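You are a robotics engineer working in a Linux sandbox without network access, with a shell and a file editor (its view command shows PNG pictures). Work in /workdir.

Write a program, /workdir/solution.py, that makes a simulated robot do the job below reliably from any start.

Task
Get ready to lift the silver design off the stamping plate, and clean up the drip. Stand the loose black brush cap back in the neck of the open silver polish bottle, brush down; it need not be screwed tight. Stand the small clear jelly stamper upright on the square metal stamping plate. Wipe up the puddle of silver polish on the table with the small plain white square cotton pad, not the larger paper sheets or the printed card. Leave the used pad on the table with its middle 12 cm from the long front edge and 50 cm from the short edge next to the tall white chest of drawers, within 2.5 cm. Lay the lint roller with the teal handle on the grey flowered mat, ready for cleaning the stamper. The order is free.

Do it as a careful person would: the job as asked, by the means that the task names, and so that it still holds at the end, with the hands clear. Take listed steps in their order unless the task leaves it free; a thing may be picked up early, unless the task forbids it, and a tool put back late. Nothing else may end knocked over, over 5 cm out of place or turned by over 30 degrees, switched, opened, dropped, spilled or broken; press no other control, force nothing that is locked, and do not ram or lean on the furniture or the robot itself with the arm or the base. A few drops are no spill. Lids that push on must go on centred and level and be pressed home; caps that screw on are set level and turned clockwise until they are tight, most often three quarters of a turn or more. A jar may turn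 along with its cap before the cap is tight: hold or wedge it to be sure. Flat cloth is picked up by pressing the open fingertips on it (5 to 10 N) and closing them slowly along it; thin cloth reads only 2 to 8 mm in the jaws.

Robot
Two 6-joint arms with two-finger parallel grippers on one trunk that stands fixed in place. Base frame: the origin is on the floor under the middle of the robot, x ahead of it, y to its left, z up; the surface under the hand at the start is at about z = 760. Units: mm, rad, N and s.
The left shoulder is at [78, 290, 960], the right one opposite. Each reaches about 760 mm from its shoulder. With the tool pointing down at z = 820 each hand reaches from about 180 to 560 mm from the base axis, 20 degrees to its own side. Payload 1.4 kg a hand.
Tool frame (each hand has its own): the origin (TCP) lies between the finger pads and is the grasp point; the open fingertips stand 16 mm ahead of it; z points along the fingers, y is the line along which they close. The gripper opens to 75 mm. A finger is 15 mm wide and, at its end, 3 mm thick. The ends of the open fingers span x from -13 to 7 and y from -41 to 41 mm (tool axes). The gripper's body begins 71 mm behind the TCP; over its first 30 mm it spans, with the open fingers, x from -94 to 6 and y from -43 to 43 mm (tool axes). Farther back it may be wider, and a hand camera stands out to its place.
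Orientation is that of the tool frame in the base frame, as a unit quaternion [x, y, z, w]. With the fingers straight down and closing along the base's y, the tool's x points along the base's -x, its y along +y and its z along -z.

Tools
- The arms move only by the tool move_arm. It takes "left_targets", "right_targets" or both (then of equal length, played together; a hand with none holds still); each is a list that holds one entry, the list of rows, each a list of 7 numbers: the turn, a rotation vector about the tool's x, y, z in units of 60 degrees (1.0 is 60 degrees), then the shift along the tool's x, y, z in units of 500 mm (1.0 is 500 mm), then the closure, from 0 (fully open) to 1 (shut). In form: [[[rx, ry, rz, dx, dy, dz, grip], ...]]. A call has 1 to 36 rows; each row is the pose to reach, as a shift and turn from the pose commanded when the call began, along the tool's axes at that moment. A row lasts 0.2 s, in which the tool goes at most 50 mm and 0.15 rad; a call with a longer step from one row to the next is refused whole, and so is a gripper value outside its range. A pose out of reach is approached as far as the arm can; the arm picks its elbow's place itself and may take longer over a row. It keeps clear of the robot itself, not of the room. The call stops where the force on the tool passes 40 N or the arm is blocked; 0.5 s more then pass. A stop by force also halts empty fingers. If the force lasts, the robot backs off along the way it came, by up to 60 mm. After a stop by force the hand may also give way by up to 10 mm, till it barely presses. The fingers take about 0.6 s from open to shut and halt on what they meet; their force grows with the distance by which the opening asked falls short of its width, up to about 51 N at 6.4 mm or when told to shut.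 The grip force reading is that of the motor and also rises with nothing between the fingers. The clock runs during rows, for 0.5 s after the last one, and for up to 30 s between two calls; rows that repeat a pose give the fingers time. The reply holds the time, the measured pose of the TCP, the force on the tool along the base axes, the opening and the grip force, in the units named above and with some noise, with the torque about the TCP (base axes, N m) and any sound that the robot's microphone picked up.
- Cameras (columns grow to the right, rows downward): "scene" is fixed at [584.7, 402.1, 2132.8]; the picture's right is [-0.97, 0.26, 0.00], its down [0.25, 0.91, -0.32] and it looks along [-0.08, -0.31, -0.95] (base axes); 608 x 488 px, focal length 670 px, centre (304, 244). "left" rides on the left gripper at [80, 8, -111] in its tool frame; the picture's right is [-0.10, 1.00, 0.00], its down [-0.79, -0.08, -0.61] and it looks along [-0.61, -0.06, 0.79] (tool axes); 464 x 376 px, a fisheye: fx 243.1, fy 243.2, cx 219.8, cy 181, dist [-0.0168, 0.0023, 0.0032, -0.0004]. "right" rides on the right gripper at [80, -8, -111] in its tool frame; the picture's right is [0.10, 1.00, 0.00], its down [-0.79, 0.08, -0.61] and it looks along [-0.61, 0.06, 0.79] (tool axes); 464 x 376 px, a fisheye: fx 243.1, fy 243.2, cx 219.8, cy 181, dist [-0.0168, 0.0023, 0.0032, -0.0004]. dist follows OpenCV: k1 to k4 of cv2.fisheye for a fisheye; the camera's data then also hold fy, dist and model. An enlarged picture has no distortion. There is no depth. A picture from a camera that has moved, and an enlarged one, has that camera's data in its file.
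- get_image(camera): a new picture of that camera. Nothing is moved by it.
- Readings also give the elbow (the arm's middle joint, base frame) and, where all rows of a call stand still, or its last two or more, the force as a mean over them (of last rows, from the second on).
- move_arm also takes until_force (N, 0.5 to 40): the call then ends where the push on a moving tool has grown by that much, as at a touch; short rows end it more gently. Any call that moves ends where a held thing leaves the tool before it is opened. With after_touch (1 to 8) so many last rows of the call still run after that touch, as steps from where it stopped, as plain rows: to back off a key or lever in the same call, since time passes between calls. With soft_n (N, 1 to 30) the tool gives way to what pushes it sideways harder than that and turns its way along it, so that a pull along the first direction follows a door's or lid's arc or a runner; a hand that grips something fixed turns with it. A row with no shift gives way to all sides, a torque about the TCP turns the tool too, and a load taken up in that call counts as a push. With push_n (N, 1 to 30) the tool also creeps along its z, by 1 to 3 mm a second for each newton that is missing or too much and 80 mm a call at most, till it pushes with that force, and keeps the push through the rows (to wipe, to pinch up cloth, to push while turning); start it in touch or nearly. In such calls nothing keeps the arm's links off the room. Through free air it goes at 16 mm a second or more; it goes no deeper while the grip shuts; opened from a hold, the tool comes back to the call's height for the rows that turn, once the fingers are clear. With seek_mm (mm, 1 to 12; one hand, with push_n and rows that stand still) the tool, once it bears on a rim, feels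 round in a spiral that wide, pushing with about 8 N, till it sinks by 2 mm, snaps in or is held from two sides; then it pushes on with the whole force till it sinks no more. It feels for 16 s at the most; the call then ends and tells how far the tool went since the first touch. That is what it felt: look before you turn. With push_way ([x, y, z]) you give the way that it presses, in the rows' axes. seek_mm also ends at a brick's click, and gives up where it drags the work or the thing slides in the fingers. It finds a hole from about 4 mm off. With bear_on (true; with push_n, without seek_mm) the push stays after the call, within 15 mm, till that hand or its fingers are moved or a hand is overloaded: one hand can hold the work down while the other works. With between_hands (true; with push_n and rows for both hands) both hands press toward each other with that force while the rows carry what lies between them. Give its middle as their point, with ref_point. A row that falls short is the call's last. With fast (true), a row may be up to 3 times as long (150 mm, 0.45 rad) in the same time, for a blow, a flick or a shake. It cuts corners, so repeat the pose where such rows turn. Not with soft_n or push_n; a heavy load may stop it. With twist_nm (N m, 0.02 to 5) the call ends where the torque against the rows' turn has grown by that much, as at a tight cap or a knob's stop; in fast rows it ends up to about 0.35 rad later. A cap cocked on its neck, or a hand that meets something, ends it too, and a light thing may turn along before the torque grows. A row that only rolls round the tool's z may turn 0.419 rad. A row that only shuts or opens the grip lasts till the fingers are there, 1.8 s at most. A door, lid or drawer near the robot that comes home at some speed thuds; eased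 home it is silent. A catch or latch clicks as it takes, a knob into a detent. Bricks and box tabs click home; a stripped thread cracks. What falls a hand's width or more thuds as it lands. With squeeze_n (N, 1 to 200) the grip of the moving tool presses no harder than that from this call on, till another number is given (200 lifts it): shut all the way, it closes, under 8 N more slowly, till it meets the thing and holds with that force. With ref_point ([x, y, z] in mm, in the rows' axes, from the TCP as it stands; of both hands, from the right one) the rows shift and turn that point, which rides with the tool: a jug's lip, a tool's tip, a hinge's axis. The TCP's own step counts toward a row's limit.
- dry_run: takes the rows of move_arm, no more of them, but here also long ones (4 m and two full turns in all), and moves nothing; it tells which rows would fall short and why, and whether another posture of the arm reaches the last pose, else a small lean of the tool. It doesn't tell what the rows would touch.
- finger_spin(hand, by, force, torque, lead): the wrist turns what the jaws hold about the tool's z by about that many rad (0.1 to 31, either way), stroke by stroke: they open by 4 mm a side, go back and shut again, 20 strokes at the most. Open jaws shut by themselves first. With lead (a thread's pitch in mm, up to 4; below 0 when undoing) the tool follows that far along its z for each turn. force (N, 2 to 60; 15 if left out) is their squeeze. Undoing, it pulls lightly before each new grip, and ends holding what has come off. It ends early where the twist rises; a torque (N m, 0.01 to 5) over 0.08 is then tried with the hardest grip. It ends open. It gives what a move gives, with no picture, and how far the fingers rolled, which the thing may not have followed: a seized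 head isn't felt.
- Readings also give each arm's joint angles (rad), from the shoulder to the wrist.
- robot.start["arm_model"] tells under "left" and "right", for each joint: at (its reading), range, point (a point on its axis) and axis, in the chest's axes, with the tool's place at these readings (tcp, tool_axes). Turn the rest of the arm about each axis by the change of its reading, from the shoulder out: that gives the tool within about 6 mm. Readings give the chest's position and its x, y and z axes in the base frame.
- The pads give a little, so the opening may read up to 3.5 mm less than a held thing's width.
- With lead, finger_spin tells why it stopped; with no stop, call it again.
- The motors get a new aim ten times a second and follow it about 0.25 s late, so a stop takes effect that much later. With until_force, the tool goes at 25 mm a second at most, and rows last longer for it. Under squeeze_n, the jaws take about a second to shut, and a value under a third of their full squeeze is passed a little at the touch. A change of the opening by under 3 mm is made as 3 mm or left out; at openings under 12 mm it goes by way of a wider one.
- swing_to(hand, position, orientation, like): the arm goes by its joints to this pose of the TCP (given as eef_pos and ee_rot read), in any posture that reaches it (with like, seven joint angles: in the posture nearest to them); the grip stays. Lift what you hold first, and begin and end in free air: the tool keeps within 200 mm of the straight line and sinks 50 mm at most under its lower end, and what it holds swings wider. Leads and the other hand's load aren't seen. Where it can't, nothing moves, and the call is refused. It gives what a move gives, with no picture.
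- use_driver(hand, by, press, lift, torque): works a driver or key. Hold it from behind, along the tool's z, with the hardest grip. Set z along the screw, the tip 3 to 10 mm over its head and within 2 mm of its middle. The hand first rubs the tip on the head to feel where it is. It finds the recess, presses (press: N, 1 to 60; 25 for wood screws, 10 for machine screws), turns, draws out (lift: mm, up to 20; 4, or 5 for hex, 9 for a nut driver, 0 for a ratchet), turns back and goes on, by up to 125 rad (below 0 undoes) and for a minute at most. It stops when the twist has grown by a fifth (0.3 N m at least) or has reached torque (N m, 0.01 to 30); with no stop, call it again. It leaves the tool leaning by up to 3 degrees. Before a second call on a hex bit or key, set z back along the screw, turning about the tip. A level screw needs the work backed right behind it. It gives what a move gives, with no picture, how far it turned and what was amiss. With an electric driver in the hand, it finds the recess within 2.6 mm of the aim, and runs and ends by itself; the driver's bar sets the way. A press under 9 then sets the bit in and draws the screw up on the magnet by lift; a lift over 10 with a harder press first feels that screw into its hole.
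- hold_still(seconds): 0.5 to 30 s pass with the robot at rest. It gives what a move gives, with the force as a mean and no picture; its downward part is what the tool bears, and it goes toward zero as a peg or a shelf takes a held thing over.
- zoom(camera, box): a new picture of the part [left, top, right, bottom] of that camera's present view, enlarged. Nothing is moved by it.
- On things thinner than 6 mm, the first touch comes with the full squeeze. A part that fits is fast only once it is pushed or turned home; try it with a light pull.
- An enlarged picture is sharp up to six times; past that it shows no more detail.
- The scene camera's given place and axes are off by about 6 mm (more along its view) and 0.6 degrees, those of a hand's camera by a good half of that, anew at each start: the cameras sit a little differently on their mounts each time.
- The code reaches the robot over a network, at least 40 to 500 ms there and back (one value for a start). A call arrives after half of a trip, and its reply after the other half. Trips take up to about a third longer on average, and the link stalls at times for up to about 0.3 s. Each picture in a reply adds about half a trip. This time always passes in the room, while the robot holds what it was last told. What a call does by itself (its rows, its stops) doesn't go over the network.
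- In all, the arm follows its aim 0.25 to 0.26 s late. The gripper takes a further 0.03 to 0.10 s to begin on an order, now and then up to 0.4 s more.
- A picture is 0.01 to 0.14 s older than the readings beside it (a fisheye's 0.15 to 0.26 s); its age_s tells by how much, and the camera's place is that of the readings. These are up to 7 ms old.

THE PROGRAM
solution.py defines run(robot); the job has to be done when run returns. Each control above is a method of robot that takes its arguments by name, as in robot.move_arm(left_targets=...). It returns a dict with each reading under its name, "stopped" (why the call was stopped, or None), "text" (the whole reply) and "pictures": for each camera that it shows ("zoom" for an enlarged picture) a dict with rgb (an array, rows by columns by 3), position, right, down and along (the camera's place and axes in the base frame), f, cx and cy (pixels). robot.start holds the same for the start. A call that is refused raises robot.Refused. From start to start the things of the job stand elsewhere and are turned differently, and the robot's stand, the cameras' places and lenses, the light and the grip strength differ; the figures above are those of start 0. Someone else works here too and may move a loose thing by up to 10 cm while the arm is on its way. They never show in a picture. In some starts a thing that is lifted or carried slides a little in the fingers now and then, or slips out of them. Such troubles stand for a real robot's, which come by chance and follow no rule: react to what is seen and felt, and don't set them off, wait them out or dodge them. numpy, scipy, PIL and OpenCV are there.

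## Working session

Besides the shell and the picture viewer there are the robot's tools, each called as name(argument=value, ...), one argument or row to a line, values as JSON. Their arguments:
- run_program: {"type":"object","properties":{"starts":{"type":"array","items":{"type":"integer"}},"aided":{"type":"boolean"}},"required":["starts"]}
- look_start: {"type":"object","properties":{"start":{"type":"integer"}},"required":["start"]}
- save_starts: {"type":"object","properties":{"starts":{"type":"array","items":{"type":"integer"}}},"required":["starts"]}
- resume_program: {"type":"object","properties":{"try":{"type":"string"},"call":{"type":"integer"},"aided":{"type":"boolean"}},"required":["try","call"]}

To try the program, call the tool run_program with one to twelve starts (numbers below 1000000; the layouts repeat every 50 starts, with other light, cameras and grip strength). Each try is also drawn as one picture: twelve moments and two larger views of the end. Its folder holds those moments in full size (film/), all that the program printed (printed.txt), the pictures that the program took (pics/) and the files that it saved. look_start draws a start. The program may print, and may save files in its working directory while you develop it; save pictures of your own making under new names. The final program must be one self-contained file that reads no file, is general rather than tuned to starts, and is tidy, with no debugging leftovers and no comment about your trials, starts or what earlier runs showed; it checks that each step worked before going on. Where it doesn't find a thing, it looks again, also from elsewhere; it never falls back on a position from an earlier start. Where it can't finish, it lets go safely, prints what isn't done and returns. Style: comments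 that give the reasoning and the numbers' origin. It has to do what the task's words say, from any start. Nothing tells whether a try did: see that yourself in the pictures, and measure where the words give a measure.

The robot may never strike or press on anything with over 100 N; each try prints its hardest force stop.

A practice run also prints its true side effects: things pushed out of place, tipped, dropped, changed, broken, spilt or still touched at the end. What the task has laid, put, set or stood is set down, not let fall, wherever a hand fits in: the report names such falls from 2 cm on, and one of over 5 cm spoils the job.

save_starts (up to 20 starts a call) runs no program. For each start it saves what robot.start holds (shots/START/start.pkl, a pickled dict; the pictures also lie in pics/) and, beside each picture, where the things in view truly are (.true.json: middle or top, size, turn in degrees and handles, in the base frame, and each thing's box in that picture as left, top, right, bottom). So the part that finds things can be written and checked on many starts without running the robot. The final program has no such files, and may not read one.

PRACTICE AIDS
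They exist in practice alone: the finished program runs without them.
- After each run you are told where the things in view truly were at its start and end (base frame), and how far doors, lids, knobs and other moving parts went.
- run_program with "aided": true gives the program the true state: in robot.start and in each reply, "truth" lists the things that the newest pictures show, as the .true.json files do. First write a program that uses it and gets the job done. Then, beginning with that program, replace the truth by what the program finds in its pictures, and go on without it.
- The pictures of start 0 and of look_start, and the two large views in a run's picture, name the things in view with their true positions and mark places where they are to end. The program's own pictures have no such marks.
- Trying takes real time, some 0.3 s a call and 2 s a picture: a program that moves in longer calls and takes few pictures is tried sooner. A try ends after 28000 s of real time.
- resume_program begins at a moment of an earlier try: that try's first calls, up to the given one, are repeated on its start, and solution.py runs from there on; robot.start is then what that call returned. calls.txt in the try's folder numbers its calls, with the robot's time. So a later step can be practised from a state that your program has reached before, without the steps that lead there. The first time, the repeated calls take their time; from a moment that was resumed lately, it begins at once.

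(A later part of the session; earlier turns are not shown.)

```bash
cd /workdir; cat > t32.py <<'E'
import pickle,sys,numpy as np
np.set_printoptions(precision=1,suppress=True,linewidth=220,formatter={'float':lambda x:f'{x:4.1f}'})
H=np.array([1.8,12,4.5,2.3,3.8,2.8]);AC=[[[] for _ in range(12)] for j in range(6)];X=[[] for j in range(6)]
for run in sys.argv[1:]:
    O=pickle.load(open(f'runs/{run}/settle.pkl','rb'))
    for side in('right','left'):
      for tr in range(3):
        mv=[];lg=[]
        for s,t,d,E,qq in O:
            if s==side and t==tr: mv.append(np.vstack([np.zeros(6),-np.diff(E[:,6:12],axis=0)]));lg.append(E[:,12:18]);q=qq
        if q[2]<1: continue
        mv,lg=np.concatenate(mv),np.concatenate(lg);r=np.where(np.abs(mv)>1.2,lg-H*np.sign(mv),np.nan)
        if tr==0 and side=='right': print(r[:40].T)
        for j in range(6):
            for k in range(1,12): AC[j][k]+=list(r[k:,j]-r[:-k,j])
            X[j]+=list(zip(mv[:,j],r[:,j]-np.nanmean(r[:,j])))
for j in range(6):
    x=np.array(X[j]);x=x[np.isfinite(x[:,1])]
    print(j,np.array([np.nanstd(AC[j][k])/2**.5 for k in range(1,12)]),'slope on move',np.polyfit(*x.T,1)[0].round(2))
E
python t32.py 034_start1 034_start8
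```

```text
[[ nan  0.1  3.7  3.6  1.7  nan  nan -2.6  1.5  nan  nan  nan  1.6  0.0 -0.8  1.1  nan  nan  nan  0.2 -1.9 -2.7 -0.8  nan  3.9 -2.2 -2.1  nan -2.0 -2.1 -1.9 -2.0 -1.9  0.1  nan  4.7  nan -0.9 -0.3  nan]
 [ nan -4.6 -2.9  nan  nan -8.9 -5.3 -3.6 -3.6  nan -5.1  nan -0.3 -4.6 -5.8 -0.1 -3.1 -4.3  nan -6.8  nan -5.6 -4.6  nan -5.4 -3.4  0.2  nan -3.5 -6.0  4.4  nan  0.8 -4.7  3.7  5.1  nan  6.2  6.8  5.3]
 [ nan -3.6 -13.7 -10.7 -13.8  4.2 -12.9 -3.0 -3.0  nan -6.5 -8.3 -13.1 -3.8 -12.8 -12.6 -14.3 -5.1  nan -6.9 -1.8 -5.7  0.3 -10.6 -8.5 -8.4 -15.3  nan -10.2 -7.2 -17.1 -26.1 -13.1 -11.0 -12.0 -19.9  nan -11.0 -18.5
  -12.1]
 [ nan -2.4  3.7  4.5  3.6 -6.6  4.5  1.3  1.4  nan  1.1  1.8 -0.3 -1.5  5.4  9.1  6.1 -2.2  nan  1.0 -1.7 -0.7 -4.5  0.5 -4.9 -2.3  nan  nan  0.8 -5.0  9.5 12.7  nan -2.6  4.1  3.3  nan  2.8  nan  2.4]
 [ nan -0.5  nan  2.4  nan -0.5  1.7 -0.6  3.0  nan  1.6  0.7  2.1  1.3  nan -1.6  0.6 -1.7  nan  nan -0.5 -0.1 -2.4  1.2  1.4  2.8  1.9  nan  nan  0.8 -0.8 -1.4  0.7 -1.5  2.1  1.3  nan  0.8  0.2  2.4]
 [ nan  2.4  nan  8.2  1.8 -1.1  0.5  2.0 -0.9  nan  2.9 -0.7  0.1  3.6  2.8  nan  nan  0.7  nan  nan -0.1  1.5  nan  3.2  4.8  1.0  3.6  nan  0.9  1.5  0.3  1.8  nan  nan  nan  nan  nan  1.1  0.3  2.3]]
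[[ nan -2.1 -3.1 -1.4  nan  nan  2.3 -2.0  nan  nan -2.5 -1.1 -0.6 -0.3 -1.7  nan  nan  nan  nan -1.4 -0.9  0.5  1.0  1.4 -0.1  nan -3.8  nan  3.1  3.6  3.9  2.5  nan -1.2  nan  3.8  nan  nan -0.1 -1.0]
 [ nan -5.8 -5.2 -1.6 -3.0 -6.4 -2.8 -6.2 -8.6  nan -9.1 -8.9 -6.6  nan  nan -7.8 -7.8 -2.6  nan -3.5 -5.8  nan -2.4 -3.1 -7.4 -5.4  nan  nan -3.9 -6.2 -32.4 -4.7 -2.9  nan  nan -12.7  nan  1.1  2.0  1.0]
 [ nan -1.6 -9.1 -10.6 -6.2  nan  1.3 -1.2 -11.8  nan -1.1  1.2  nan -8.1  nan -3.4  nan -11.4  nan -14.3 -7.2 -7.2 -11.1 -7.1  nan -7.0 -18.9  nan -13.2 -11.8  nan -7.0 -5.6 -3.2  nan  3.5  nan -8.3 -17.2  3.9]
 [ nan -2.9  3.7 -1.2 -3.0  2.1 -8.2 -3.9  1.8  nan -6.4 -3.8  0.2  3.6  0.6  1.3 -3.3  4.3  nan  3.5 -2.0  1.9  5.3 -1.8  nan  2.9 12.2  nan  6.8  3.7 -3.2  0.3  0.2  0.3  4.2  nan  nan -5.4  6.9 -7.9]
 [ nan  2.0  2.0 -2.2 -8.3 -4.9 -2.1  nan -3.3  nan -1.5 -1.1  nan -2.5 -2.9 -0.6 -0.2  nan  nan -1.9  nan  1.7  0.8  nan  nan -0.3 -0.7  nan  nan  4.3 -2.4 -1.8 -1.5  nan  nan  nan  nan  2.0  1.2 -0.5]
 [ nan -2.5 -3.7 -3.8 -5.0 -5.0 -6.3 -3.3  1.4  nan  nan  nan  nan  nan  nan  nan  nan -2.5  nan -4.7 -7.8 -2.4 -4.0 -5.7  nan -5.4  nan  nan -2.1  1.9 -1.4 -2.5 -0.7  nan  nan  4.9  nan -3.2 -10.9 -1.4]]
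0 [ 1.5  1.7  1.9  2.0  2.0  1.9  1.8  1.8  1.8  1.9  1.8] slope on move -0.02
1 [ 4.5  4.9  4.4  3.9  4.0  4.6  4.8  4.7  4.4  4.9  4.6] slope on move -0.03
2 [ 5.6  6.1  5.9  6.2  6.0  6.2  6.3  6.3  6.6  6.4  6.6] slope on move -0.06
3 [ 4.5  4.8  4.7  5.0  4.7  4.9  5.1  5.0  5.1  5.1  5.1] slope on move -0.04
4 [ 2.0  2.3  2.2  2.3  2.2  2.3  2.5  2.4  2.4  2.3  2.2] slope on move -0.03
5 [ 2.2  2.7  2.7  2.9  2.8  2.7  2.8  2.8  2.8  2.7  2.6] slope on move -0.01
```

```bash
cd /workdir; cat > exp8.py <<'E'
import os,devrun,dev,pickle;from devrun import M,log,ST
globals().update({k:v for k,v in M.__dict__.items() if not k.startswith('__') and k not in('run','print')})
def run(robot):
    np.set_printoptions(precision=1,suppress=True,linewidth=220,formatter={'float':lambda x:f'{x:5.1f}'})
    robot=ST['r']=dev.Rec(robot);a=Arm(robot,'right');p=np.array([520,0,900.]);R=leaning(1.2,-.6)
    a.swing([a.solve(p,R)[0]]);q0=a.joints();p0,R0=a.aim
    def show(t): h,Q=a.reading();log(t,(a.joints()-q0)*1e3,h-p0,rotvec(Q@R0.T)*1e3,a.reply['time'])
    for n in (1,6):
        for k in range(8): a.play([a.aim]*n);show(f'zero{n}')
    for k in range(6): a.play([a.aim]*2,until_force=20);show('zeroUF')
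    for n,kw in ((2,{}),(12,{}),(3,dict(until_force=30)),(3,dict(soft_n=25))):
        for k in range(8):
            a.play([(p0+np.array([15,15,25.])*(i+1)/2,R0) for i in range(2)]+[(p0+np.array([15,15,25.])*(1-(i+1)/n),R0) for i in range(n)],**kw);show(f'back{n}{kw}')
    for k in range(8):
        a.play([(p0+np.array([15,15,25.])*(i+1)/2,R0) for i in range(2)]+[(p0+np.array([15,15,25.])*(1-(i+1)/2),R0) for i in range(2)]+[(p0,R0)]*6);show(f'backrest')
E
printf "import sys; sys.path.insert(0,'/workdir')\nfrom exp8 import run\n" > solution.py
```

```text
(no output)
```

run_program(
  starts=[1],
  aided=true,
)

```text
start 1: the program ran to its end; ended at 64 s after 63 calls; force stops 0; side effects: none; picture: runs/035_start1/film.png
truly, at the start (base frame, mm): polish brush cap middle [591.0, 35.0, 770.0], turned 32.0 degrees; silver stamping polish middle [506.0, 38.0, 785.0], turned 76.0 degrees; jelly stamper middle [612.0, 233.0, 784.0], turned 47.0 degrees; penguin stamping plate middle [589.0, 62.0, 762.0], turned 126.0 degrees; cotton pad middle [350.0, -100.0, 761.0], its own corners [[319.0, -77.0, 761.0], [327.0, -131.0, 761.0], [381.0, -123.0, 761.0], [373.0, -69.0, 761.0]], 100% lying open; table front strip top [305.0, 50.0, 760.0], turned -90.0 degrees; lint roller middle [381.0, 378.0, 783.0], turned -129.0 degrees; flowered work mat middle [598.0, 50.0, 761.0], turned -90.0 degrees; practice nail on the grey stand middle [483.0, 165.0, 778.0], turned -78.0 degrees; sticky roll middle [349.0, 338.0, 783.0], turned to -0.0 degrees (shut 0.0, open 360.0); practice nail on the white stand middle [490.0, 220.0, 778.0], turned -95.0 degrees; polish brush cap middle [505.0, -205.0, 798.0], turned -115.0 degrees; blue stamping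 polish middle [505.0, -205.0, 783.0], turned -115.0 degrees; practice nail on the pink stand middle [500.0, 305.0, 777.0], turned -86.0 degrees; practice nail on the black stand middle [550.0, 225.0, 778.0], turned -104.0 degrees; polish brush cap middle [515.0, -265.0, 798.0], turned -101.0 degrees
truly, at the end (base frame, mm): polish brush cap middle [591.0, 35.0, 770.0], turned 32.0 degrees; silver stamping polish middle [506.0, 38.0, 785.0], turned 76.0 degrees; jelly stamper middle [612.0, 233.0, 784.0], turned 47.0 degrees; penguin stamping plate middle [589.0, 62.0, 762.0], turned 126.0 degrees; cotton pad middle [350.0, -100.0, 761.0], its own corners [[319.0, -77.0, 761.0], [327.0, -131.0, 761.0], [381.0, -123.0, 761.0], [373.0, -69.0, 761.0]], 100% lying open; table front strip top [305.0, 50.0, 760.0], turned -90.0 degrees; lint roller middle [381.0, 378.0, 783.0], turned -129.0 degrees; flowered work mat middle [598.0, 50.0, 761.0], turned -90.0 degrees; scraper card middle [599.0, -39.0, 762.0], turned -93.0 degrees; polish brush cap middle [505.0, -205.0, 798.0], turned -115.0 degrees; blue stamping polish middle [505.0, -205.0, 783.0], turned -115.0 degrees; paper towel middle [652.0, -54.0, 762.0], its own corners [[590.0, -10.0, 762.0], [631.0, -128.0, 762.0], [715.0, -98.0, 762.0], [674.0, 19.0, 762.0]], 100% lying open; polish brush cap middle [575.0, -210.0, 798.0], turned -87.0 degrees; black stamping polish middle [575.0, -210.0, 783.0], turned -87.0 degrees; practice nail on the grey stand middle [483.0, 165.0, 778.0], turned -78.0 degrees; polish brush cap middle [515.0, -265.0, 798.0], turned -101.0 degrees
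truly, parts that move: sticky roll turns from 0 (shut) to 360 (open) degrees: -0 at the start, -0 to -0 on the way, -0 at the end
```

```bash
cd /workdir; cat runs/035_start1/log.txt
```

```text
[2] zero1 [ -1.0   0.0   4.0   0.0   0.0   0.0] [ -0.1  -1.0  -0.7] [ -2.1   2.3   0.2] 4.7
[3] zero1 [ -1.0   0.0   4.0   0.0   0.0   0.0] [ -0.1  -1.0  -0.7] [ -2.1   2.3   0.2] 5.5
[4] zero1 [ -1.0   0.0   4.0   0.0   0.0   0.0] [ -0.0  -0.9  -0.7] [ -2.1   2.3   0.2] 6.3
[5] zero1 [ -1.0  -1.0   4.0   0.0   0.0   0.0] [ -0.0  -0.9  -0.7] [ -2.1   2.3   0.2] 7.1
[6] zero1 [ -1.0  -1.0   4.0   0.0   0.0   0.0] [ -0.0  -0.9  -0.6] [ -2.1   2.3   0.2] 7.9
[7] zero1 [ -1.0  -1.0   4.0   0.0   0.0   0.0] [ -0.0  -0.9  -0.6] [ -2.1   2.3   0.2] 8.7
[8] zero1 [ -1.0  -1.0   4.0   0.0   0.0   0.0] [ -0.0  -0.9  -0.6] [ -2.1   2.3   0.2] 9.5
[9] zero1 [ -1.0  -1.0   4.0   0.0   0.0   0.0] [ -0.0  -0.9  -0.6] [ -2.1   2.3   0.2] 10.3
[10] zero6 [ -1.0  -1.0   4.0   0.0   0.0   0.0] [ -0.0  -0.9  -0.5] [ -1.0   0.7   0.5] 12.1
[11] zero6 [ -1.0  -1.0   4.0   0.0   0.0   0.0] [  0.1  -0.9  -0.5] [ -1.0   0.7   0.5] 13.9
[12] zero6 [ -1.0  -1.0   4.0   0.0   0.0   0.0] [  0.1  -0.8  -0.5] [ -1.0   0.7   0.5] 15.7
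[13] zero6 [ -1.0  -1.0   2.0   0.0   0.0   0.0] [  0.1  -0.8  -0.4] [ -1.0   0.7   0.5] 17.6
[14] zero6 [ -1.0  -1.0   2.0   0.0   0.0   0.0] [  0.1  -0.8  -0.4] [ -1.0   0.7   0.5] 19.4
[15] zero6 [ -1.0  -1.0   2.0   0.0   0.0   0.0] [  0.2  -0.8  -0.4] [ -1.0   0.7   0.5] 21.2
[16] zero6 [ -1.0  -1.0   2.0   0.0   0.0   0.0] [  0.2  -0.8  -0.3] [ -1.0   0.7   0.5] 23.0
[17] zero6 [ -1.0  -1.0   2.0   0.0   0.0   0.0] [  0.2  -0.7  -0.3] [ -1.0   0.7   0.5] 24.8
[18] zeroUF [ -1.0  -1.0   2.0   0.0   0.0   0.0] [  0.2  -0.7  -0.3] [ -1.0   0.7   0.5] 25.8
[19] zeroUF [ -1.0  -1.0   2.0   0.0   0.0   0.0] [  0.2  -0.7  -0.3] [ -1.0   0.7   0.5] 26.8
[20] zeroUF [ -1.0  -1.0   2.0   0.0   0.0   0.0] [  0.2  -0.7  -0.2] [ -1.0   0.7   0.5] 27.8
[21] zeroUF [ -1.0  -1.0   2.0   0.0   0.0   0.0] [  0.2  -0.7  -0.2] [ -1.0   0.7   0.5] 28.8
[22] zeroUF [ -1.0  -1.0   2.0   0.0   0.0   0.0] [  0.3  -0.7  -0.2] [ -1.0   0.7   0.5] 29.8
[23] zeroUF [ -1.0  -1.0   2.0   0.0   0.0   0.0] [  0.3  -0.7  -0.2] [ -1.0   0.7   0.5] 30.8
[24] back2{} [ -1.0  27.0 -43.0  28.0   0.0  -2.0] [ -0.9  -2.0  -2.1] [ -6.3   9.0  -0.9] 31.6
[25] back2{} [ -1.0  28.0 -43.0  31.0   0.0   0.0] [ -1.8  -2.4  -2.9] [-11.2  13.3  -0.1] 32.4
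[26] back2{} [ -1.0   2.0   2.0  10.0   0.0  -2.0] [ -1.9  -2.4  -1.1] [-10.2  11.6   0.2] 33.2
[27] back2{} [ -1.0  21.0 -48.0  30.0   0.0   0.0] [ -0.3  -0.9   1.2] [ -2.1   2.3   0.2] 34.0
[28] back2{} [ -1.0  -8.0  13.0   5.0   0.0   0.0] [ -1.4  -2.2   1.3] [ -6.3   9.0  -0.9] 34.9
[29] back2{} [ -1.0  11.0 -31.0  24.0   0.0   0.0] [ -0.5  -1.0   2.5] [ -2.1   2.6   1.9] 35.6
[30] back2{} [  0.0   2.0 -19.0  23.0   0.0  -5.0] [ -1.0  -1.5   3.8] [ -4.6   6.2   4.0] 36.5
[31] back2{} [  0.0   7.0 -28.0  28.0   0.0  -5.0] [ -1.0  -1.3   4.0] [ -4.6   6.2   4.0] 37.3
[32] back12{} [  0.0 -12.0   2.0  10.0   0.0  -4.0] [ -0.6  -0.8   5.7] [ -2.1   2.6   1.9] 38.1
[33] back12{} [  0.0   4.0 -40.0  28.0   0.0  -4.0] [  1.3   0.3   8.2] [  4.2  -7.4   3.5] 38.9
[34] back12{} [  0.0 -41.0  27.0  -2.0   0.0  -7.0] [  1.4   0.7  13.9] [  8.7 -11.2   7.1] 39.7
[35] back12{} [  0.0 -34.0  -8.0   7.0   0.0  -7.0] [  4.5   3.5  18.2] [ 21.0 -27.1   8.2] 40.5
[36] back12{} [  0.0 -45.0   7.0   2.0   0.0  -7.0] [  4.3   3.1  19.6] [ 21.0 -27.1   8.2] 41.3
[37] back12{} [  0.0 -29.0 -28.0  17.0   0.0  -7.0] [  5.0   3.7  20.6] [ 22.1 -28.8   8.5] 42.1
[38] back12{} [  0.0 -45.0   9.0   2.0   0.0  -9.0] [  3.8   2.5  19.3] [ 18.9 -23.5   9.3] 42.9
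[39] back12{} [  2.0 -45.0   9.0   3.0   0.0  -9.0] [  3.4   3.0  19.3] [ 18.9 -23.5   9.3] 43.7
[40] back3{'until_force': 30} [  0.0 -22.0 -47.0  33.0   0.0 -11.0] [  4.3   3.4  22.0] [ 20.7 -26.6  12.6] 44.5
[41] back3{'until_force': 30} [  2.0 -36.0 -24.0  26.0   2.0 -11.0] [  3.6   3.1  23.6] [ 18.0 -26.0  12.3] 45.4
[42] back3{'until_force': 30} [  2.0 -27.0 -36.0  35.0   2.0 -11.0] [  2.6   3.0  22.7] [ 15.8 -22.4  13.4] 46.3
[43] back3{'until_force': 30} [  4.0 -27.0 -40.0  37.0   2.0 -11.0] [  2.6   3.0  23.3] [ 16.9 -24.0  13.7] 47.1
[44] back3{'until_force': 30} [  2.0 -50.0  -1.0  19.0   0.0 -14.0] [  2.4   2.4  25.0] [ 15.5 -22.4  14.5] 47.9
[45] back3{'until_force': 30} [  2.0 -55.0 -15.0  14.0   2.0 -14.0] [  6.2   5.7  30.6] [ 32.9 -42.3  15.4] 48.7
[46] back3{'until_force': 30} [  2.0 -33.0 -57.0  38.0   2.0 -14.0] [  5.9   4.8  29.4] [ 29.8 -37.3  14.6] 49.5
[47] back3{'until_force': 30} [  4.0 -59.0   2.0  19.0   2.0 -14.0] [  2.8   3.2  28.4] [ 18.7 -27.2  17.0] 50.3
[48] back3{'soft_n': 25} [  2.0 -64.0  -8.0  23.0   2.0 -14.0] [  4.8   4.3  33.3] [ 28.4 -35.4  17.0] 51.3
[49] back3{'soft_n': 25} [  4.0 -78.0  14.0   9.0   2.0 -14.0] [  5.2   5.1  34.3] [ 31.6 -40.4  17.8] 52.1
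[50] back3{'soft_n': 25} [  4.0 -82.0  21.0   3.0   2.0 -16.0] [  5.2   5.2  34.7] [ 31.6 -40.4  17.8] 52.9
[51] back3{'soft_n': 25} [  4.0 -82.0  21.0   3.0   2.0 -16.0] [  5.2   5.2  34.6] [ 31.6 -40.4  17.8] 53.7
[52] back3{'soft_n': 25} [  4.0 -78.0   4.0   9.0   2.0 -16.0] [  6.5   6.2  36.7] [ 37.2 -49.0  16.5] 54.5
[53] back3{'soft_n': 25} [  4.0 -87.0  21.0   3.0   2.0 -16.0] [  5.7   5.6  36.5] [ 34.7 -45.4  18.7] 55.3
[54] back3{'soft_n': 25} [  4.0 -87.0  21.0   3.0   2.0 -16.0] [  5.7   5.7  36.5] [ 34.7 -45.4  18.7] 56.1
[55] back3{'soft_n': 25} [  4.0 -90.0  28.0   3.0   2.0 -16.0] [  5.0   5.1  37.2] [ 32.6 -42.1  18.1] 57.0
[56] backrest [  4.0 -90.0  28.0   3.0   2.0 -16.0] [  4.9   5.1  37.0] [ 32.6 -42.1  18.1] 57.8
[57] backrest [  4.0 -82.0 -12.0  14.0   2.0 -16.0] [  8.2   7.8  42.2] [ 46.3 -60.0  16.8] 58.6
[58] backrest [  4.0 -80.0 -17.0  16.0   2.0 -16.0] [  8.3   8.0  42.7] [ 46.3 -60.0  16.8] 59.4
[59] backrest [  4.0 -80.0 -17.0  16.0   2.0 -18.0] [  8.4   8.1  43.0] [ 47.1 -61.4  19.8] 60.2
[60] backrest [  4.0 -99.0  23.0   5.0   2.0 -18.0] [  6.3   6.2  42.5] [ 40.7 -51.1  19.8] 61.2
[61] backrest [  4.0 -97.0  13.0   9.0   2.0 -18.0] [  7.1   7.1  44.0] [ 43.8 -56.1  20.6] 62.0
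[62] backrest [  6.0 -96.0   2.0  12.0   4.0 -18.0] [  7.4   8.2  45.6] [ 44.3 -60.5  21.1] 62.8
[63] backrest [  6.0 -94.0  -5.0  16.0   4.0 -19.0] [  7.8   8.3  46.9] [ 47.8 -62.9  22.8] 63.6
```

```bash
cd /workdir; python - <<'E'
import dev
C=dev.calls('035_start1')
for n in (1,24,32):
    print(C[n][1].keys(),len(C[n][1]['right_targets'][0]));print('\n'.join(l for l in C[n][2]['text'].split('\n') if not l.startswith('left')));print(C[n][2].keys())
import collections,re
for run in ('034_start1','034_start8','027_start1','027_start8'):
    K=collections.Counter()
    for k,kw,r in dev.calls(run):
        if k=='move_arm':
            for l in r['text'].split('\n'):
                if not re.match(r'(left|right)[_ ](eef|ee_|cont|torq|wid|grip_|joint|elbow)|time|chest',l): K[re.sub(r'[-\d.]+','#',l)[:200]]+=1
    print(run,K)
E
```

```text
dict_keys(['right_targets']) 16
time: 3.9
right_eef_pos: [478.0, -32.9, 796.4]
right_ee_rot: [-0.529, 0.837, -0.137, 0.019]
right_contact_force: [0.8, 0.4, -3.7]
right_torque: [0.49, -0.59, -0.01]
right_width: 75.0
right_grip_force: 0.0
right_joint angles: [0.696, 1.408, 0.0, 0.312, 1.419, 1.848, -0.431]
right_elbow: [275.0, -119.9, 1002.8]
right joints allow a turn about the tool's z of: [0.0, -1.571]
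chest position: [-0.0, -0.0, 959.8]
chest axes: [[1.0, 0.0, 0.0], [0.0, 1.0, 0.0], [0.0, 0.0, 1.0]]
dict_keys(['stopped', 'text', 'time', 'left_eef_pos', 'left_ee_rot', 'left_contact_force', 'left_torque', 'left_width', 'left_grip_force', 'left_joint angles', 'left_elbow', 'right_eef_pos', 'right_ee_rot', 'right_contact_force', 'right_torque', 'right_width', 'right_grip_force', 'right_joint angles', 'right_elbow', "right joints allow a turn about the tool's z of", 'chest position', 'chest axes', 'truth', 'pictures'])
dict_keys(['right_targets']) 4
time: 31.6
right_eef_pos: [477.4, -34.8, 794.6]
right_ee_rot: [-0.529, 0.837, -0.137, 0.014]
right_contact_force: [0.6, -0.2, -1.3]
right_torque: [0.47, -0.6, -0.01]
right_width: 75.0
right_grip_force: 0.1
right_joint angles: [0.695, 1.435, 0.0, 0.269, 1.447, 1.848, -0.433]
right_elbow: [276.0, -120.1, 996.1]
right hand out of reach, approached as far as the arm can: row 1 (row 1: joint 4 at its end (1 is at the shoulder); short by 16.0 mm and 0.0 rad)
right joints allow a turn about the tool's z of: [0.0, -1.571]
chest position: [-0.0, -0.0, 959.8]
chest axes: [[1.0, 0.0, 0.0], [0.0, 1.0, 0.0], [0.0, 0.0, 1.0]]
dict_keys(['stopped', 'text', 'time', 'left_eef_pos', 'left_ee_rot', 'left_contact_force', 'left_torque', 'left_width', 'left_grip_force', 'left_joint angles', 'left_elbow', 'right_eef_pos', 'right_ee_rot', 'right_contact_force', 'right_torque', 'right_width', 'right_grip_force', 'right_joint angles', 'right_elbow', 'right hand out of reach, approached as far as the arm can', "right joints allow a turn about the tool's z of", 'chest position', 'chest axes', 'truth', 'pictures'])
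dict_keys(['right_targets']) 14
time: 38.1
right_eef_pos: [477.7, -33.6, 802.4]
right_ee_rot: [-0.53, 0.837, -0.137, 0.018]
right_contact_force: [-0.7, -0.7, -3.3]
right_torque: [0.47, -0.55, 0.0]
right_width: 75.0
right_grip_force: 0.1
right_joint angles: [0.696, 1.396, 0.0, 0.314, 1.429, 1.848, -0.435]
right_elbow: [275.1, -121.0, 1006.2]
right hand out of reach, approached as far as the arm can: row 1 (row 1: joint 4 at its end (1 is at the shoulder); short by 16.0 mm and 0.0 rad)
right joints allow a turn about the tool's z of: [0.0, -1.571]
chest position: [-0.0, -0.0, 959.8]
chest axes: [[1.0, 0.0, 0.0], [0.0, 1.0, 0.0], [0.0, 0.0, 1.0]]
dict_keys(['stopped', 'text', 'time', 'left_eef_pos', 'left_ee_rot', 'left_contact_force', 'left_torque', 'left_width', 'left_grip_force', 'left_joint angles', 'left_elbow', 'right_eef_pos', 'right_ee_rot', 'right_contact_force', 'right_torque', 'right_width', 'right_grip_force', 'right_joint angles', 'right_elbow', 'right hand out of reach, approached as far as the arm can', "right joints allow a turn about the tool's z of", 'chest position', 'chest axes', 'truth', 'pictures'])
034_start1 Counter()
034_start8 Counter()
027_start1 Counter({'stops so far: #': 101, 'left_mean force: [#, #, #]': 28, 'right_mean force: [#, #, #]': 28, 'left hand out of reach, approached as far as the arm can: row # (row #: joint # at its end (# is at the shoulder); short by # mm and # rad)': 3, 'stopped in row # (left hand): the held thing left the tool; the commanded pose is now the measured one': 1, 'stopped in row # (right hand): the arm was blocked (hand on something outside); the commanded pose is now the measured one': 1, 'stopped in row # (left hand): the arm was blocked (hand on something outside); the commanded pose is now the measured one': 1})
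027_start8 Counter({'left_mean force: [#, #, #]': 20, 'right_mean force: [#, #, #]': 20})
```

```bash
cd /workdir; python - <<'E'
s=open('src/c_arm.py').read()
s=s.replace('''            if self.reply["stopped"]:
                self.anchor()
                raise Trouble(f"the {self.side} arm was stopped: {self.reply['stopped']}")''','''            if self.reply["stopped"] or "out of reach" in self.reply["text"]:
                self.anchor()
                raise Trouble(f"the {self.side} arm was stopped: {self.reply['stopped'] or 'out of reach'}")''')
open('src/c_arm.py','w').write(s)
s=open('exp8.py').read()
s=s.replace("p=np.array([520,0,900.]);R=leaning(1.2,-.6)","p=np.array([500,0,890.]);R=leaning(.9,.5);assert np.isfinite(stretch(a,p,R))")
s=s.replace("for k in range(8): a.play([a.aim]*n)","for k in range(3): a.play([a.aim]*n)")
s=s.replace("    for k in range(6): a.play([a.aim]*2,until_force=20);show('zeroUF')\n","")
s+='''    for d in (.2,.5,1):
        for k in range(24):
            a.play([(a.aim[0]+np.array([0,0,-d if k<12 else d]),R0)]);show(f'ramp{d} {a.aim[0][2]-p0[2]:.1f}')
'''
open('exp8.py','w').write(s)
E
```

```text
(no output)
```

run_program(
  starts=[1],
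  aided=true,
)

```text
start 1: the program ran to its end; ended at 168 s after 119 calls; force stops 0; side effects: none; picture: runs/036_start1/film.png
truly, at the start (base frame, mm): polish brush cap middle [591.0, 35.0, 770.0], turned 32.0 degrees; silver stamping polish middle [506.0, 38.0, 785.0], turned 76.0 degrees; jelly stamper middle [612.0, 233.0, 784.0], turned 47.0 degrees; penguin stamping plate middle [589.0, 62.0, 762.0], turned 126.0 degrees; cotton pad middle [350.0, -100.0, 761.0], its own corners [[319.0, -77.0, 761.0], [327.0, -131.0, 761.0], [381.0, -123.0, 761.0], [373.0, -69.0, 761.0]], 100% lying open; table front strip top [305.0, 50.0, 760.0], turned -90.0 degrees; lint roller middle [381.0, 378.0, 783.0], turned -129.0 degrees; flowered work mat middle [598.0, 50.0, 761.0], turned -90.0 degrees; practice nail on the grey stand middle [483.0, 165.0, 778.0], turned -78.0 degrees; sticky roll middle [349.0, 338.0, 783.0], turned to -0.0 degrees (shut 0.0, open 360.0); practice nail on the white stand middle [490.0, 220.0, 778.0], turned -95.0 degrees; polish brush cap middle [505.0, -205.0, 798.0], turned -115.0 degrees; blue stamping polish middle [505.0, -205.0, 783.0], turned -115.0 degrees; practice nail on the pink stand middle [500.0, 305.0, 777.0], turned -86.0 degrees; practice nail on the black stand middle [550.0, 225.0, 778.0], turned -104.0 degrees; polish brush cap middle [515.0, -265.0, 798.0], turned -101.0 degrees
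truly, at the end (base frame, mm): polish brush cap middle [591.0, 35.0, 770.0], turned 32.0 degrees; silver stamping polish middle [506.0, 38.0, 785.0], turned 76.0 degrees; jelly stamper middle [612.0, 233.0, 784.0], turned 47.0 degrees; penguin stamping plate middle [589.0, 62.0, 762.0], turned 126.0 degrees; cotton pad middle [350.0, -100.0, 761.0], its own corners [[319.0, -77.0, 761.0], [327.0, -131.0, 761.0], [381.0, -123.0, 761.0], [373.0, -69.0, 761.0]], 100% lying open; table front strip top [305.0, 50.0, 760.0], turned -90.0 degrees; lint roller middle [381.0, 378.0, 783.0], turned -129.0 degrees; flowered work mat middle [598.0, 50.0, 761.0], turned -90.0 degrees; scraper card middle [599.0, -39.0, 762.0], turned -93.0 degrees; paper towel middle [652.0, -54.0, 762.0], its own corners [[590.0, -10.0, 762.0], [631.0, -128.0, 762.0], [715.0, -98.0, 762.0], [674.0, 19.0, 762.0]], 100% lying open; practice nail on the grey stand middle [483.0, 165.0, 778.0], turned -78.0 degrees; polish brush cap middle [505.0, -205.0, 798.0], turned -115.0 degrees; blue stamping polish middle [505.0, -205.0, 783.0], turned -115.0 degrees; polish brush cap middle [575.0, -210.0, 798.0], turned -87.0 degrees; black stamping polish middle [575.0, -210.0, 783.0], turned -87.0 degrees; practice nail on the white stand middle [490.0, 220.0, 778.0], turned -95.0 degrees
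truly, parts that move: sticky roll turns from 0 (shut) to 360 (open) degrees: -0 at the start, -0 to -0 on the way, -0 at the end
```

```bash
cd /workdir; cat runs/036_start1/log.txt
```

```text
[2] zero1 [  0.0   0.0  -2.0   0.0   0.0   0.0] [  0.2   0.3   0.1] [  0.9  -0.4   0.3] 4.4
[3] zero1 [  0.0   0.0  -2.0   0.0   0.0   0.0] [  0.2   0.3   0.2] [  0.9  -0.4   0.3] 5.2
[4] zero1 [  0.0   0.0  -2.0   0.0   0.0   0.0] [  0.2   0.3   0.2] [  0.9  -0.4   0.3] 6.0
[5] zero6 [  0.0   0.0  -2.0   0.0   0.0   0.0] [  0.3   0.3   0.2] [  0.9  -0.4   0.3] 7.8
[6] zero6 [  0.0   0.0  -2.0   0.0   0.0   0.0] [  0.3   0.3   0.2] [  0.9  -0.4   0.3] 9.6
[7] zero6 [  0.0   2.0  -2.0   0.0   0.0   0.0] [  0.3   0.4   0.2] [  0.9  -0.4   0.3] 11.4
[8] back2{} [ -2.0  30.0 -28.0  17.0  -2.0   0.0] [  0.9   0.4  -7.7] [ -9.5  17.7  -2.3] 12.8
[9] back2{} [  0.0  26.0 -10.0   7.0  -2.0   2.0] [ -1.1  -0.2 -10.7] [-11.4  20.6   0.7] 14.2
[10] back2{} [  2.0  23.0  -9.0   3.0  -2.0   2.0] [ -1.4   0.9  -9.0] [ -9.7  17.1   0.3] 15.6
[11] back2{} [  2.0  30.0 -17.0  10.0   0.0   2.0] [ -0.6   0.9 -10.1] [ -8.8  19.7   0.9] 17.0
[12] back2{} [  0.0  33.0 -10.0   7.0  -2.0   2.0] [ -1.2  -0.6 -13.5] [-13.0  25.1  -2.3] 18.4
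[13] back2{} [  0.0  21.0  -2.0   3.0  -2.0   2.0] [ -1.4  -1.1 -10.0] [-10.3  19.5  -2.1] 19.8
[14] back2{} [  3.0  21.0  -5.0   5.0   0.0   2.0] [ -2.5   0.9  -9.6] [-11.8  20.4   2.5] 21.4
[15] back2{} [  0.0  19.0  -7.0   7.0  -2.0   2.0] [ -0.9  -0.7  -8.0] [ -9.5  17.7  -2.3] 22.8
[16] back12{} [  0.0  24.0 -16.0   9.0  -2.0   2.0] [ -0.1   0.6  -7.9] [ -8.8  15.3   0.1] 26.2
[17] back12{} [  2.0  28.0 -21.0  12.0   0.0   2.0] [  0.1   1.4  -8.2] [ -8.8  15.3   0.1] 29.7
[18] back12{} [  0.0  24.0 -16.0  10.0   0.0   2.0] [ -0.1   0.5  -7.8] [ -8.8  15.3   0.1] 33.1
[19] back12{} [  0.0  28.0 -21.0  10.0   0.0   2.0] [  0.4   0.8  -8.1] [ -8.8  15.3   0.1] 36.5
[20] back12{} [  0.0  23.0 -14.0   9.0  -2.0   2.0] [ -0.4   0.3  -8.0] [ -9.7  17.1   0.3] 39.9
[21] back12{} [  0.0  24.0 -14.0   9.0  -2.0   2.0] [  0.1   0.3  -8.1] [ -8.4  15.5  -1.7] 43.3
[22] back12{} [  2.0  24.0 -17.0   9.0   0.0   4.0] [ -0.4   1.2  -8.0] [ -8.8  15.3   0.1] 46.7
[23] back12{} [  2.0  24.0 -16.0   7.0  -2.0   2.0] [ -0.0   0.7  -8.2] [ -8.8  15.3   0.1] 50.1
[24] back3{'until_force': 30} [  2.0  26.0 -17.0  10.0   0.0   2.0] [ -0.4   1.3  -8.1] [ -8.8  15.3   0.1] 53.5
[25] back3{'until_force': 30} [  2.0  30.0 -26.0  16.0   0.0   2.0] [  0.4   1.5  -7.8] [ -7.9  17.9   0.7] 56.7
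[26] back3{'until_force': 30} [  2.0  24.0 -16.0   9.0   0.0   2.0] [ -0.4   1.0  -8.4] [ -9.7  17.1   0.3] 60.0
[27] back3{'until_force': 30} [  2.0  24.0 -14.0  10.0   0.0   2.0] [ -0.7   0.6  -8.1] [ -7.9  17.9   0.7] 63.2
[28] back3{'until_force': 30} [  2.0  17.0  -9.0   9.0   0.0   2.0] [ -1.5   0.5  -6.6] [ -8.8  15.3   0.1] 66.6
[29] back3{'until_force': 30} [  0.0  23.0 -14.0   7.0  -2.0   2.0] [ -0.3   0.3  -8.0] [ -8.8  15.3   0.1] 69.8
[30] back3{'until_force': 30} [  2.0  24.0 -17.0  12.0   0.0   2.0] [ -0.6   0.5  -7.7] [ -7.9  17.9   0.7] 73.1
[31] back3{'until_force': 30} [  2.0  26.0 -17.0  12.0   0.0   2.0] [ -0.5   0.8  -8.3] [ -7.9  17.9   0.7] 76.4
[32] back3{'soft_n': 25} [  2.0  21.0 -17.0  10.0   0.0   2.0] [  0.3   1.4  -5.1] [ -5.2  12.2   0.9] 78.0
[33] back3{'soft_n': 25} [  2.0  24.0 -21.0  12.0   0.0   2.0] [  0.2   1.4  -6.7] [ -6.3  14.4   0.3] 79.6
[34] back3{'soft_n': 25} [  2.0  19.0 -14.0   7.0   0.0   2.0] [ -0.0   1.2  -6.2] [ -6.7  12.0  -2.1] 81.3
[35] back3{'soft_n': 25} [  2.0  21.0 -19.0  10.0  -2.0   2.0] [  0.6   1.4  -5.4] [ -3.9  10.7  -1.0] 82.9
[36] back3{'soft_n': 25} [  2.0  21.0 -19.0  10.0   0.0   2.0] [  0.3   1.5  -5.4] [ -3.9  10.7  -1.0] 84.5
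[37] back3{'soft_n': 25} [  0.0  23.0 -21.0   9.0  -2.0   2.0] [  0.9   1.5  -5.3] [ -3.1   9.0  -1.2] 86.1
[38] back3{'soft_n': 25} [  2.0  23.0 -19.0   9.0  -2.0   2.0] [  0.6   1.3  -5.9] [ -3.9  10.7  -1.0] 87.7
[39] back3{'soft_n': 25} [  2.0  23.0 -19.0   9.0  -2.0   2.0] [  0.5   1.3  -6.5] [ -6.7  12.0  -2.1] 89.3
[40] backrest [  2.0  31.0 -19.0  12.0   0.0   4.0] [ -0.7   1.2 -10.3] [ -9.8  21.8   0.3] 91.9
[41] backrest [  2.0  26.0 -14.0   9.0   0.0   4.0] [ -1.0   1.0  -9.8] [-10.3  19.5  -2.1] 94.5
[42] backrest [  2.0  31.0 -14.0  10.0   0.0   4.0] [ -1.8   0.1 -12.2] [-13.3  24.5   0.3] 97.1
[43] backrest [  2.0  21.0 -14.0   7.0   0.0   2.0] [ -0.1   1.2  -6.2] [ -6.7  12.0  -2.1] 99.7
[44] backrest [  2.0  28.0 -24.0  12.0   0.0   2.0] [  0.6   1.7  -7.3] [ -6.3  14.4   0.3] 102.3
[45] backrest [  2.0  28.0 -21.0  12.0   0.0   2.0] [ -0.3   0.8  -8.7] [-10.3  19.5  -2.1] 104.9
[46] backrest [  2.0  23.0  -9.0   7.0   0.0   4.0] [ -1.5   0.5  -8.9] [ -7.9  17.9   0.7] 107.5
[47] backrest [  2.0  21.0  -9.0  12.0   0.0   4.0] [ -2.2  -0.3  -8.4] [-12.4  22.7   0.1] 110.1
[48] ramp0.2 -0.2 [  2.0  21.0  -9.0  12.0   0.0   4.0] [ -2.3  -0.1  -8.4] [-12.4  22.7   0.1] 110.9
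[49] ramp0.2 -0.4 [  2.0  21.0  -9.0  12.0   0.0   4.0] [ -2.3  -0.1  -8.4] [-12.4  22.7   0.1] 111.7
[50] ramp0.2 -0.6 [  2.0  21.0  -9.0   9.0   0.0   4.0] [ -1.5   0.2  -8.3] [-10.3  19.5  -2.1] 112.5
[51] ramp0.2 -0.8 [  2.0  21.0  -9.0   9.0   0.0   4.0] [ -1.5   0.2  -8.3] [-10.3  19.5  -2.1] 113.3
[52] ramp0.2 -1.0 [  2.0  21.0  -9.0   9.0   0.0   4.0] [ -1.5   0.2  -8.2] [-10.3  19.5  -2.1] 114.1
[53] ramp0.2 -1.2 [  2.0  21.0  -9.0   9.0   0.0   4.0] [ -1.6   0.2  -8.3] [-10.3  19.5  -2.1] 114.9
[54] ramp0.2 -1.4 [  2.0  21.0  -9.0   9.0   0.0   4.0] [ -1.5   0.2  -8.3] [-10.3  19.5  -2.1] 115.7
[55] ramp0.2 -1.6 [  2.0  21.0  -9.0   5.0   0.0   4.0] [ -1.1   0.6  -8.1] [ -8.8  15.3   0.1] 116.5
[56] ramp0.2 -1.8 [  2.0  21.0  -9.0   5.0   0.0   4.0] [ -1.0   0.6  -8.1] [ -8.8  15.3   0.1] 117.3
[57] ramp0.2 -2.0 [  2.0  21.0  -9.0   5.0   0.0   4.0] [ -1.0   0.6  -8.1] [ -8.8  15.3   0.1] 118.1
[58] ramp0.2 -2.2 [  2.0  21.0  -9.0   5.0   0.0   4.0] [ -1.0   0.6  -8.0] [ -8.8  15.3   0.1] 118.9
[59] ramp0.2 -2.4 [  2.0  21.0  -9.0   2.0   0.0   4.0] [ -0.4   1.1  -7.6] [ -6.3  14.4   0.3] 119.7
[60] ramp0.2 -2.2 [  2.0  21.0  -9.0   2.0   0.0   4.0] [ -0.4   1.1  -7.6] [ -6.3  14.4   0.3] 120.5
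[61] ramp0.2 -2.0 [  2.0  21.0  -9.0   2.0   0.0   4.0] [ -0.5   1.1  -7.6] [ -6.3  14.4   0.3] 121.4
[62] ramp0.2 -1.8 [  2.0  21.0  -9.0   2.0   0.0   4.0] [ -0.5   1.1  -7.6] [ -6.3  14.4   0.3] 122.2
[63] ramp0.2 -1.6 [  2.0  19.0  -9.0   2.0   0.0   4.0] [ -0.4   0.9  -7.5] [ -6.3  14.4   0.3] 123.0
[64] ramp0.2 -1.4 [  2.0  19.0  -9.0   2.0   0.0   4.0] [ -0.4   0.9  -7.5] [ -6.3  14.4   0.3] 123.8
[65] ramp0.2 -1.2 [  2.0  19.0  -7.0   2.0   0.0   4.0] [ -0.4   0.9  -7.5] [ -6.3  14.4   0.3] 124.6
[66] ramp0.2 -1.0 [  2.0  19.0  -7.0   2.0   0.0   4.0] [ -0.4   0.9  -7.5] [ -6.3  14.4   0.3] 125.4
[67] ramp0.2 -0.8 [  0.0  19.0  -7.0   2.0   0.0   2.0] [ -0.3   0.7  -7.3] [ -6.3  14.4   0.3] 126.2
[68] ramp0.2 -0.6 [  2.0  19.0  -7.0   2.0   0.0   2.0] [ -0.4   0.7  -7.4] [ -6.3  14.4   0.3] 127.0
[69] ramp0.2 -0.4 [  2.0  19.0  -7.0   2.0   0.0   4.0] [ -0.6   1.0  -7.5] [ -6.3  14.4   0.3] 127.8
[70] ramp0.2 -0.2 [  2.0  19.0  -7.0   2.0   0.0   4.0] [ -0.6   1.1  -7.4] [ -6.3  14.4   0.3] 128.6
[71] ramp0.2 0.0 [  2.0  19.0  -7.0   2.0   0.0   4.0] [ -0.6   1.1  -7.3] [ -6.3  14.4   0.3] 129.4
[72] ramp0.5 -0.5 [  2.0  19.0  -7.0   2.0   0.0   4.0] [ -0.6   1.1  -7.3] [ -6.3  14.4   0.3] 130.2
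[73] ramp0.5 -1.0 [  2.0  19.0  -7.0   2.0   0.0   4.0] [ -0.6   1.1  -7.3] [ -6.3  14.4   0.3] 131.0
[74] ramp0.5 -1.5 [  2.0  19.0  -7.0   2.0   0.0   2.0] [ -0.5   0.9  -7.5] [ -6.3  14.4   0.3] 131.8
[75] ramp0.5 -2.0 [  2.0  19.0  -7.0   2.0   0.0   2.0] [ -0.5   0.9  -7.3] [ -6.3  14.4   0.3] 132.6
[76] ramp0.5 -2.5 [  2.0  19.0  -7.0   2.0   0.0   2.0] [ -0.5   0.9  -7.3] [ -6.3  14.4   0.3] 133.4
[77] ramp0.5 -3.0 [  2.0  19.0  -7.0   2.0   0.0   2.0] [ -0.4   0.9  -7.3] [ -6.7  12.0  -2.1] 134.3
[78] ramp0.5 -3.5 [  2.0  19.0  -7.0   2.0   0.0   2.0] [ -0.3   0.9  -7.3] [ -6.7  12.0  -2.1] 135.1
[79] ramp0.5 -4.0 [  2.0  19.0  -7.0  -2.0   0.0   4.0] [ -0.2   1.5  -7.3] [ -4.4  10.5   0.7] 135.9
[80] ramp0.5 -4.5 [  2.0  19.0  -7.0  -4.0   0.0   2.0] [  0.3   1.4  -7.4] [ -3.5   8.7   0.5] 136.7
[81] ramp0.5 -5.0 [  2.0  19.0  -5.0  -4.0   0.0   2.0] [  0.3   1.4  -7.4] [ -3.1   9.0  -1.2] 137.5
[82] ramp0.5 -5.5 [  2.0  19.0  -5.0  -4.0   0.0   2.0] [  0.3   1.3  -7.5] [ -3.1   9.0  -1.2] 138.3
[83] ramp0.5 -6.0 [  2.0  19.0  -5.0  -4.0   0.0   2.0] [  0.3   1.3  -7.5] [ -3.1   9.0  -1.2] 139.1
[84] ramp0.5 -5.5 [  2.0  19.0  -5.0  -4.0   0.0   2.0] [  0.3   1.3  -7.5] [ -3.9  10.7  -1.0] 139.9
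[85] ramp0.5 -5.0 [  2.0  19.0  -5.0  -4.0   0.0   2.0] [  0.3   1.3  -7.5] [ -3.9  10.7  -1.0] 140.7
[86] ramp0.5 -4.5 [  2.0  19.0  -5.0  -4.0   0.0   2.0] [  0.2   1.3  -7.5] [ -3.9  10.7  -1.0] 141.5
[87] ramp0.5 -4.0 [  2.0  19.0  -5.0  -4.0   0.0   2.0] [  0.2   1.3  -7.5] [ -3.9  10.7  -1.0] 142.3
[88] ramp0.5 -3.5 [  2.0  19.0  -5.0  -4.0   0.0   4.0] [ -0.0   1.5  -7.5] [ -4.4  10.5   0.7] 143.1
[89] ramp0.5 -3.0 [  2.0  17.0  -5.0  -4.0  -2.0   2.0] [  0.6   1.4  -7.1] [ -2.2   7.2  -1.4] 143.9
[90] ramp0.5 -2.5 [  2.0  19.0  -5.0  -4.0   0.0   2.0] [  0.5   1.4  -7.3] [ -3.9  10.7  -1.0] 144.7
[91] ramp0.5 -2.0 [  2.0  19.0  -5.0  -4.0   0.0   2.0] [  0.3   1.7  -7.2] [ -1.8   9.6   1.0] 145.5
[92] ramp0.5 -1.5 [  2.0  19.0  -5.0  -4.0   0.0   2.0] [  0.3   1.8  -7.2] [ -2.7   7.0   0.3] 146.3
[93] ramp0.5 -1.0 [  2.0  17.0  -5.0  -4.0   0.0   2.0] [  0.6   1.4  -7.0] [ -2.2   7.2  -1.4] 147.1
[94] ramp0.5 -0.5 [  2.0  17.0  -5.0  -4.0   0.0   2.0] [  0.4   1.6  -6.9] [ -2.7   7.0   0.3] 147.9
[95] ramp0.5 0.0 [  2.0  17.0  -5.0  -4.0   0.0   2.0] [  0.4   1.6  -6.9] [ -2.7   7.0   0.3] 148.8
[96] ramp1 -1.0 [  0.0  17.0  -5.0  -4.0   0.0   2.0] [  0.6   1.3  -7.1] [ -2.2   7.2  -1.4] 149.6
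[97] ramp1 -2.0 [  2.0  17.0  -5.0  -4.0   0.0   2.0] [  0.4   1.7  -7.0] [ -2.7   7.0   0.3] 150.4
[98] ramp1 -3.0 [  0.0  17.0  -3.0  -5.0   0.0   2.0] [  0.6   1.3  -7.3] [ -2.2   7.2  -1.4] 151.2
[99] ramp1 -4.0 [  2.0  17.0  -2.0  -5.0   0.0   2.0] [  0.1   1.2  -7.9] [ -3.1   9.0  -1.2] 152.0
[100] ramp1 -5.0 [  2.0  17.0  -2.0  -9.0   0.0   2.0] [  0.2   1.5  -8.2] [ -3.5   8.7   0.5] 152.8
[101] ramp1 -6.0 [  2.0  17.0  -2.0 -11.0   0.0   2.0] [  0.6   1.3  -8.3] [ -2.7   7.0   0.3] 153.7
[102] ramp1 -7.0 [  0.0  19.0   7.0 -18.0  -2.0   2.0] [  0.7   0.5 -10.5] [ -3.1   9.0  -1.2] 154.5
[103] ramp1 -8.0 [  0.0  19.0   9.0 -21.0   0.0   2.0] [  0.9   1.3 -10.6] [ -1.4   5.5  -1.6] 155.3
[104] ramp1 -9.0 [  2.0  17.0  12.0 -24.0   0.0   2.0] [  0.3   1.7 -11.5] [ -2.7   7.0   0.3] 156.1
[105] ramp1 -10.0 [  2.0  17.0  19.0 -31.0   0.0   2.0] [  0.1   1.5 -13.3] [ -2.7   7.0   0.3] 156.9
[106] ramp1 -11.0 [  0.0  19.0  19.0 -31.0   0.0   2.0] [  0.4   1.0 -13.5] [ -2.2   7.2  -1.4] 157.7
[107] ramp1 -12.0 [  0.0  19.0  21.0 -33.0   0.0   2.0] [  0.7   0.9 -13.4] [ -2.2   7.2  -1.4] 158.5
[108] ramp1 -11.0 [  2.0  17.0  21.0 -33.0   0.0   2.0] [ -0.0   0.9 -13.9] [ -2.7   7.0   0.3] 159.3
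[109] ramp1 -10.0 [  2.0  17.0  21.0 -33.0   0.0   2.0] [ -0.1   1.0 -13.7] [ -2.7   7.0   0.3] 160.1
[110] ramp1 -9.0 [  0.0  17.0  21.0 -33.0   0.0   2.0] [  0.1   0.8 -13.9] [ -2.2   7.2  -1.4] 160.9
[111] ramp1 -8.0 [  0.0  19.0  21.0 -33.0   0.0   2.0] [  0.1   0.8 -13.9] [ -2.2   7.2  -1.4] 161.7
[112] ramp1 -7.0 [  0.0  17.0  21.0 -31.0   0.0   2.0] [ -0.1   0.6 -13.7] [ -2.2   7.2  -1.4] 162.5
[113] ramp1 -6.0 [  2.0  17.0  14.0 -26.0   0.0   2.0] [  0.3   1.5 -12.1] [ -2.7   7.0   0.3] 163.3
[114] ramp1 -5.0 [  2.0  17.0  14.0 -24.0   0.0   2.0] [  0.3   1.7 -11.8] [ -2.7   7.0   0.3] 164.1
[115] ramp1 -4.0 [  2.0  17.0  14.0 -23.0   0.0   2.0] [ -0.5   1.1 -11.4] [ -3.5   8.7   0.5] 164.9
[116] ramp1 -3.0 [  2.0  17.0  11.0 -18.0   0.0   2.0] [ -0.4   0.5 -11.4] [ -4.1  11.1  -1.9] 165.7
[117] ramp1 -2.0 [  0.0  17.0  11.0 -18.0  -2.0   2.0] [ -0.2   0.3 -11.2] [ -3.1   9.0  -1.2] 166.5
[118] ramp1 -1.0 [  0.0  17.0   4.0 -11.0  -2.0   2.0] [ -0.0   0.1  -9.4] [ -4.1  11.1  -1.9] 167.3
[119] ramp1 0.0 [  0.0  17.0  -5.0  -4.0  -2.0   2.0] [  0.5   0.6  -6.9] [ -3.1   9.0  -1.2] 168.1
```

```bash
cd /workdir; python - <<'E'
s=open('src/c_arm.py').read()
s=s.replace("STICK = np.array([0.003, 0.013, 0.007, 0.005, 0.005, 0.004])","STICK = np.array([0.0015, 0.0105, 0.0035, 0.002, 0.003, 0.0025])")
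s=s.replace('''        self.band = np.where((self.joints() - now) * way > 0.0005, lag - way * self.STICK, stuck)
''','''        self.band = np.where((self.joints() - now) * way > 0.0005, (self.band + lag - way * self.STICK) / 2, stuck)
''')
open('src/c_arm.py','w').write(s)
s=open('exp7.py').read()
s=s.replace("a.shift(p,R);h,Q","a.shift(p,R,step={1:1,8:2,4:4}[s]);h,Q").replace("default_rng(s)","default_rng(1)")
open('exp7.py','w').write(s)
E
printf "import sys; sys.path.insert(0,'/workdir')\nfrom exp7 import run\n" > solution.py
```

```text
(no output)
```

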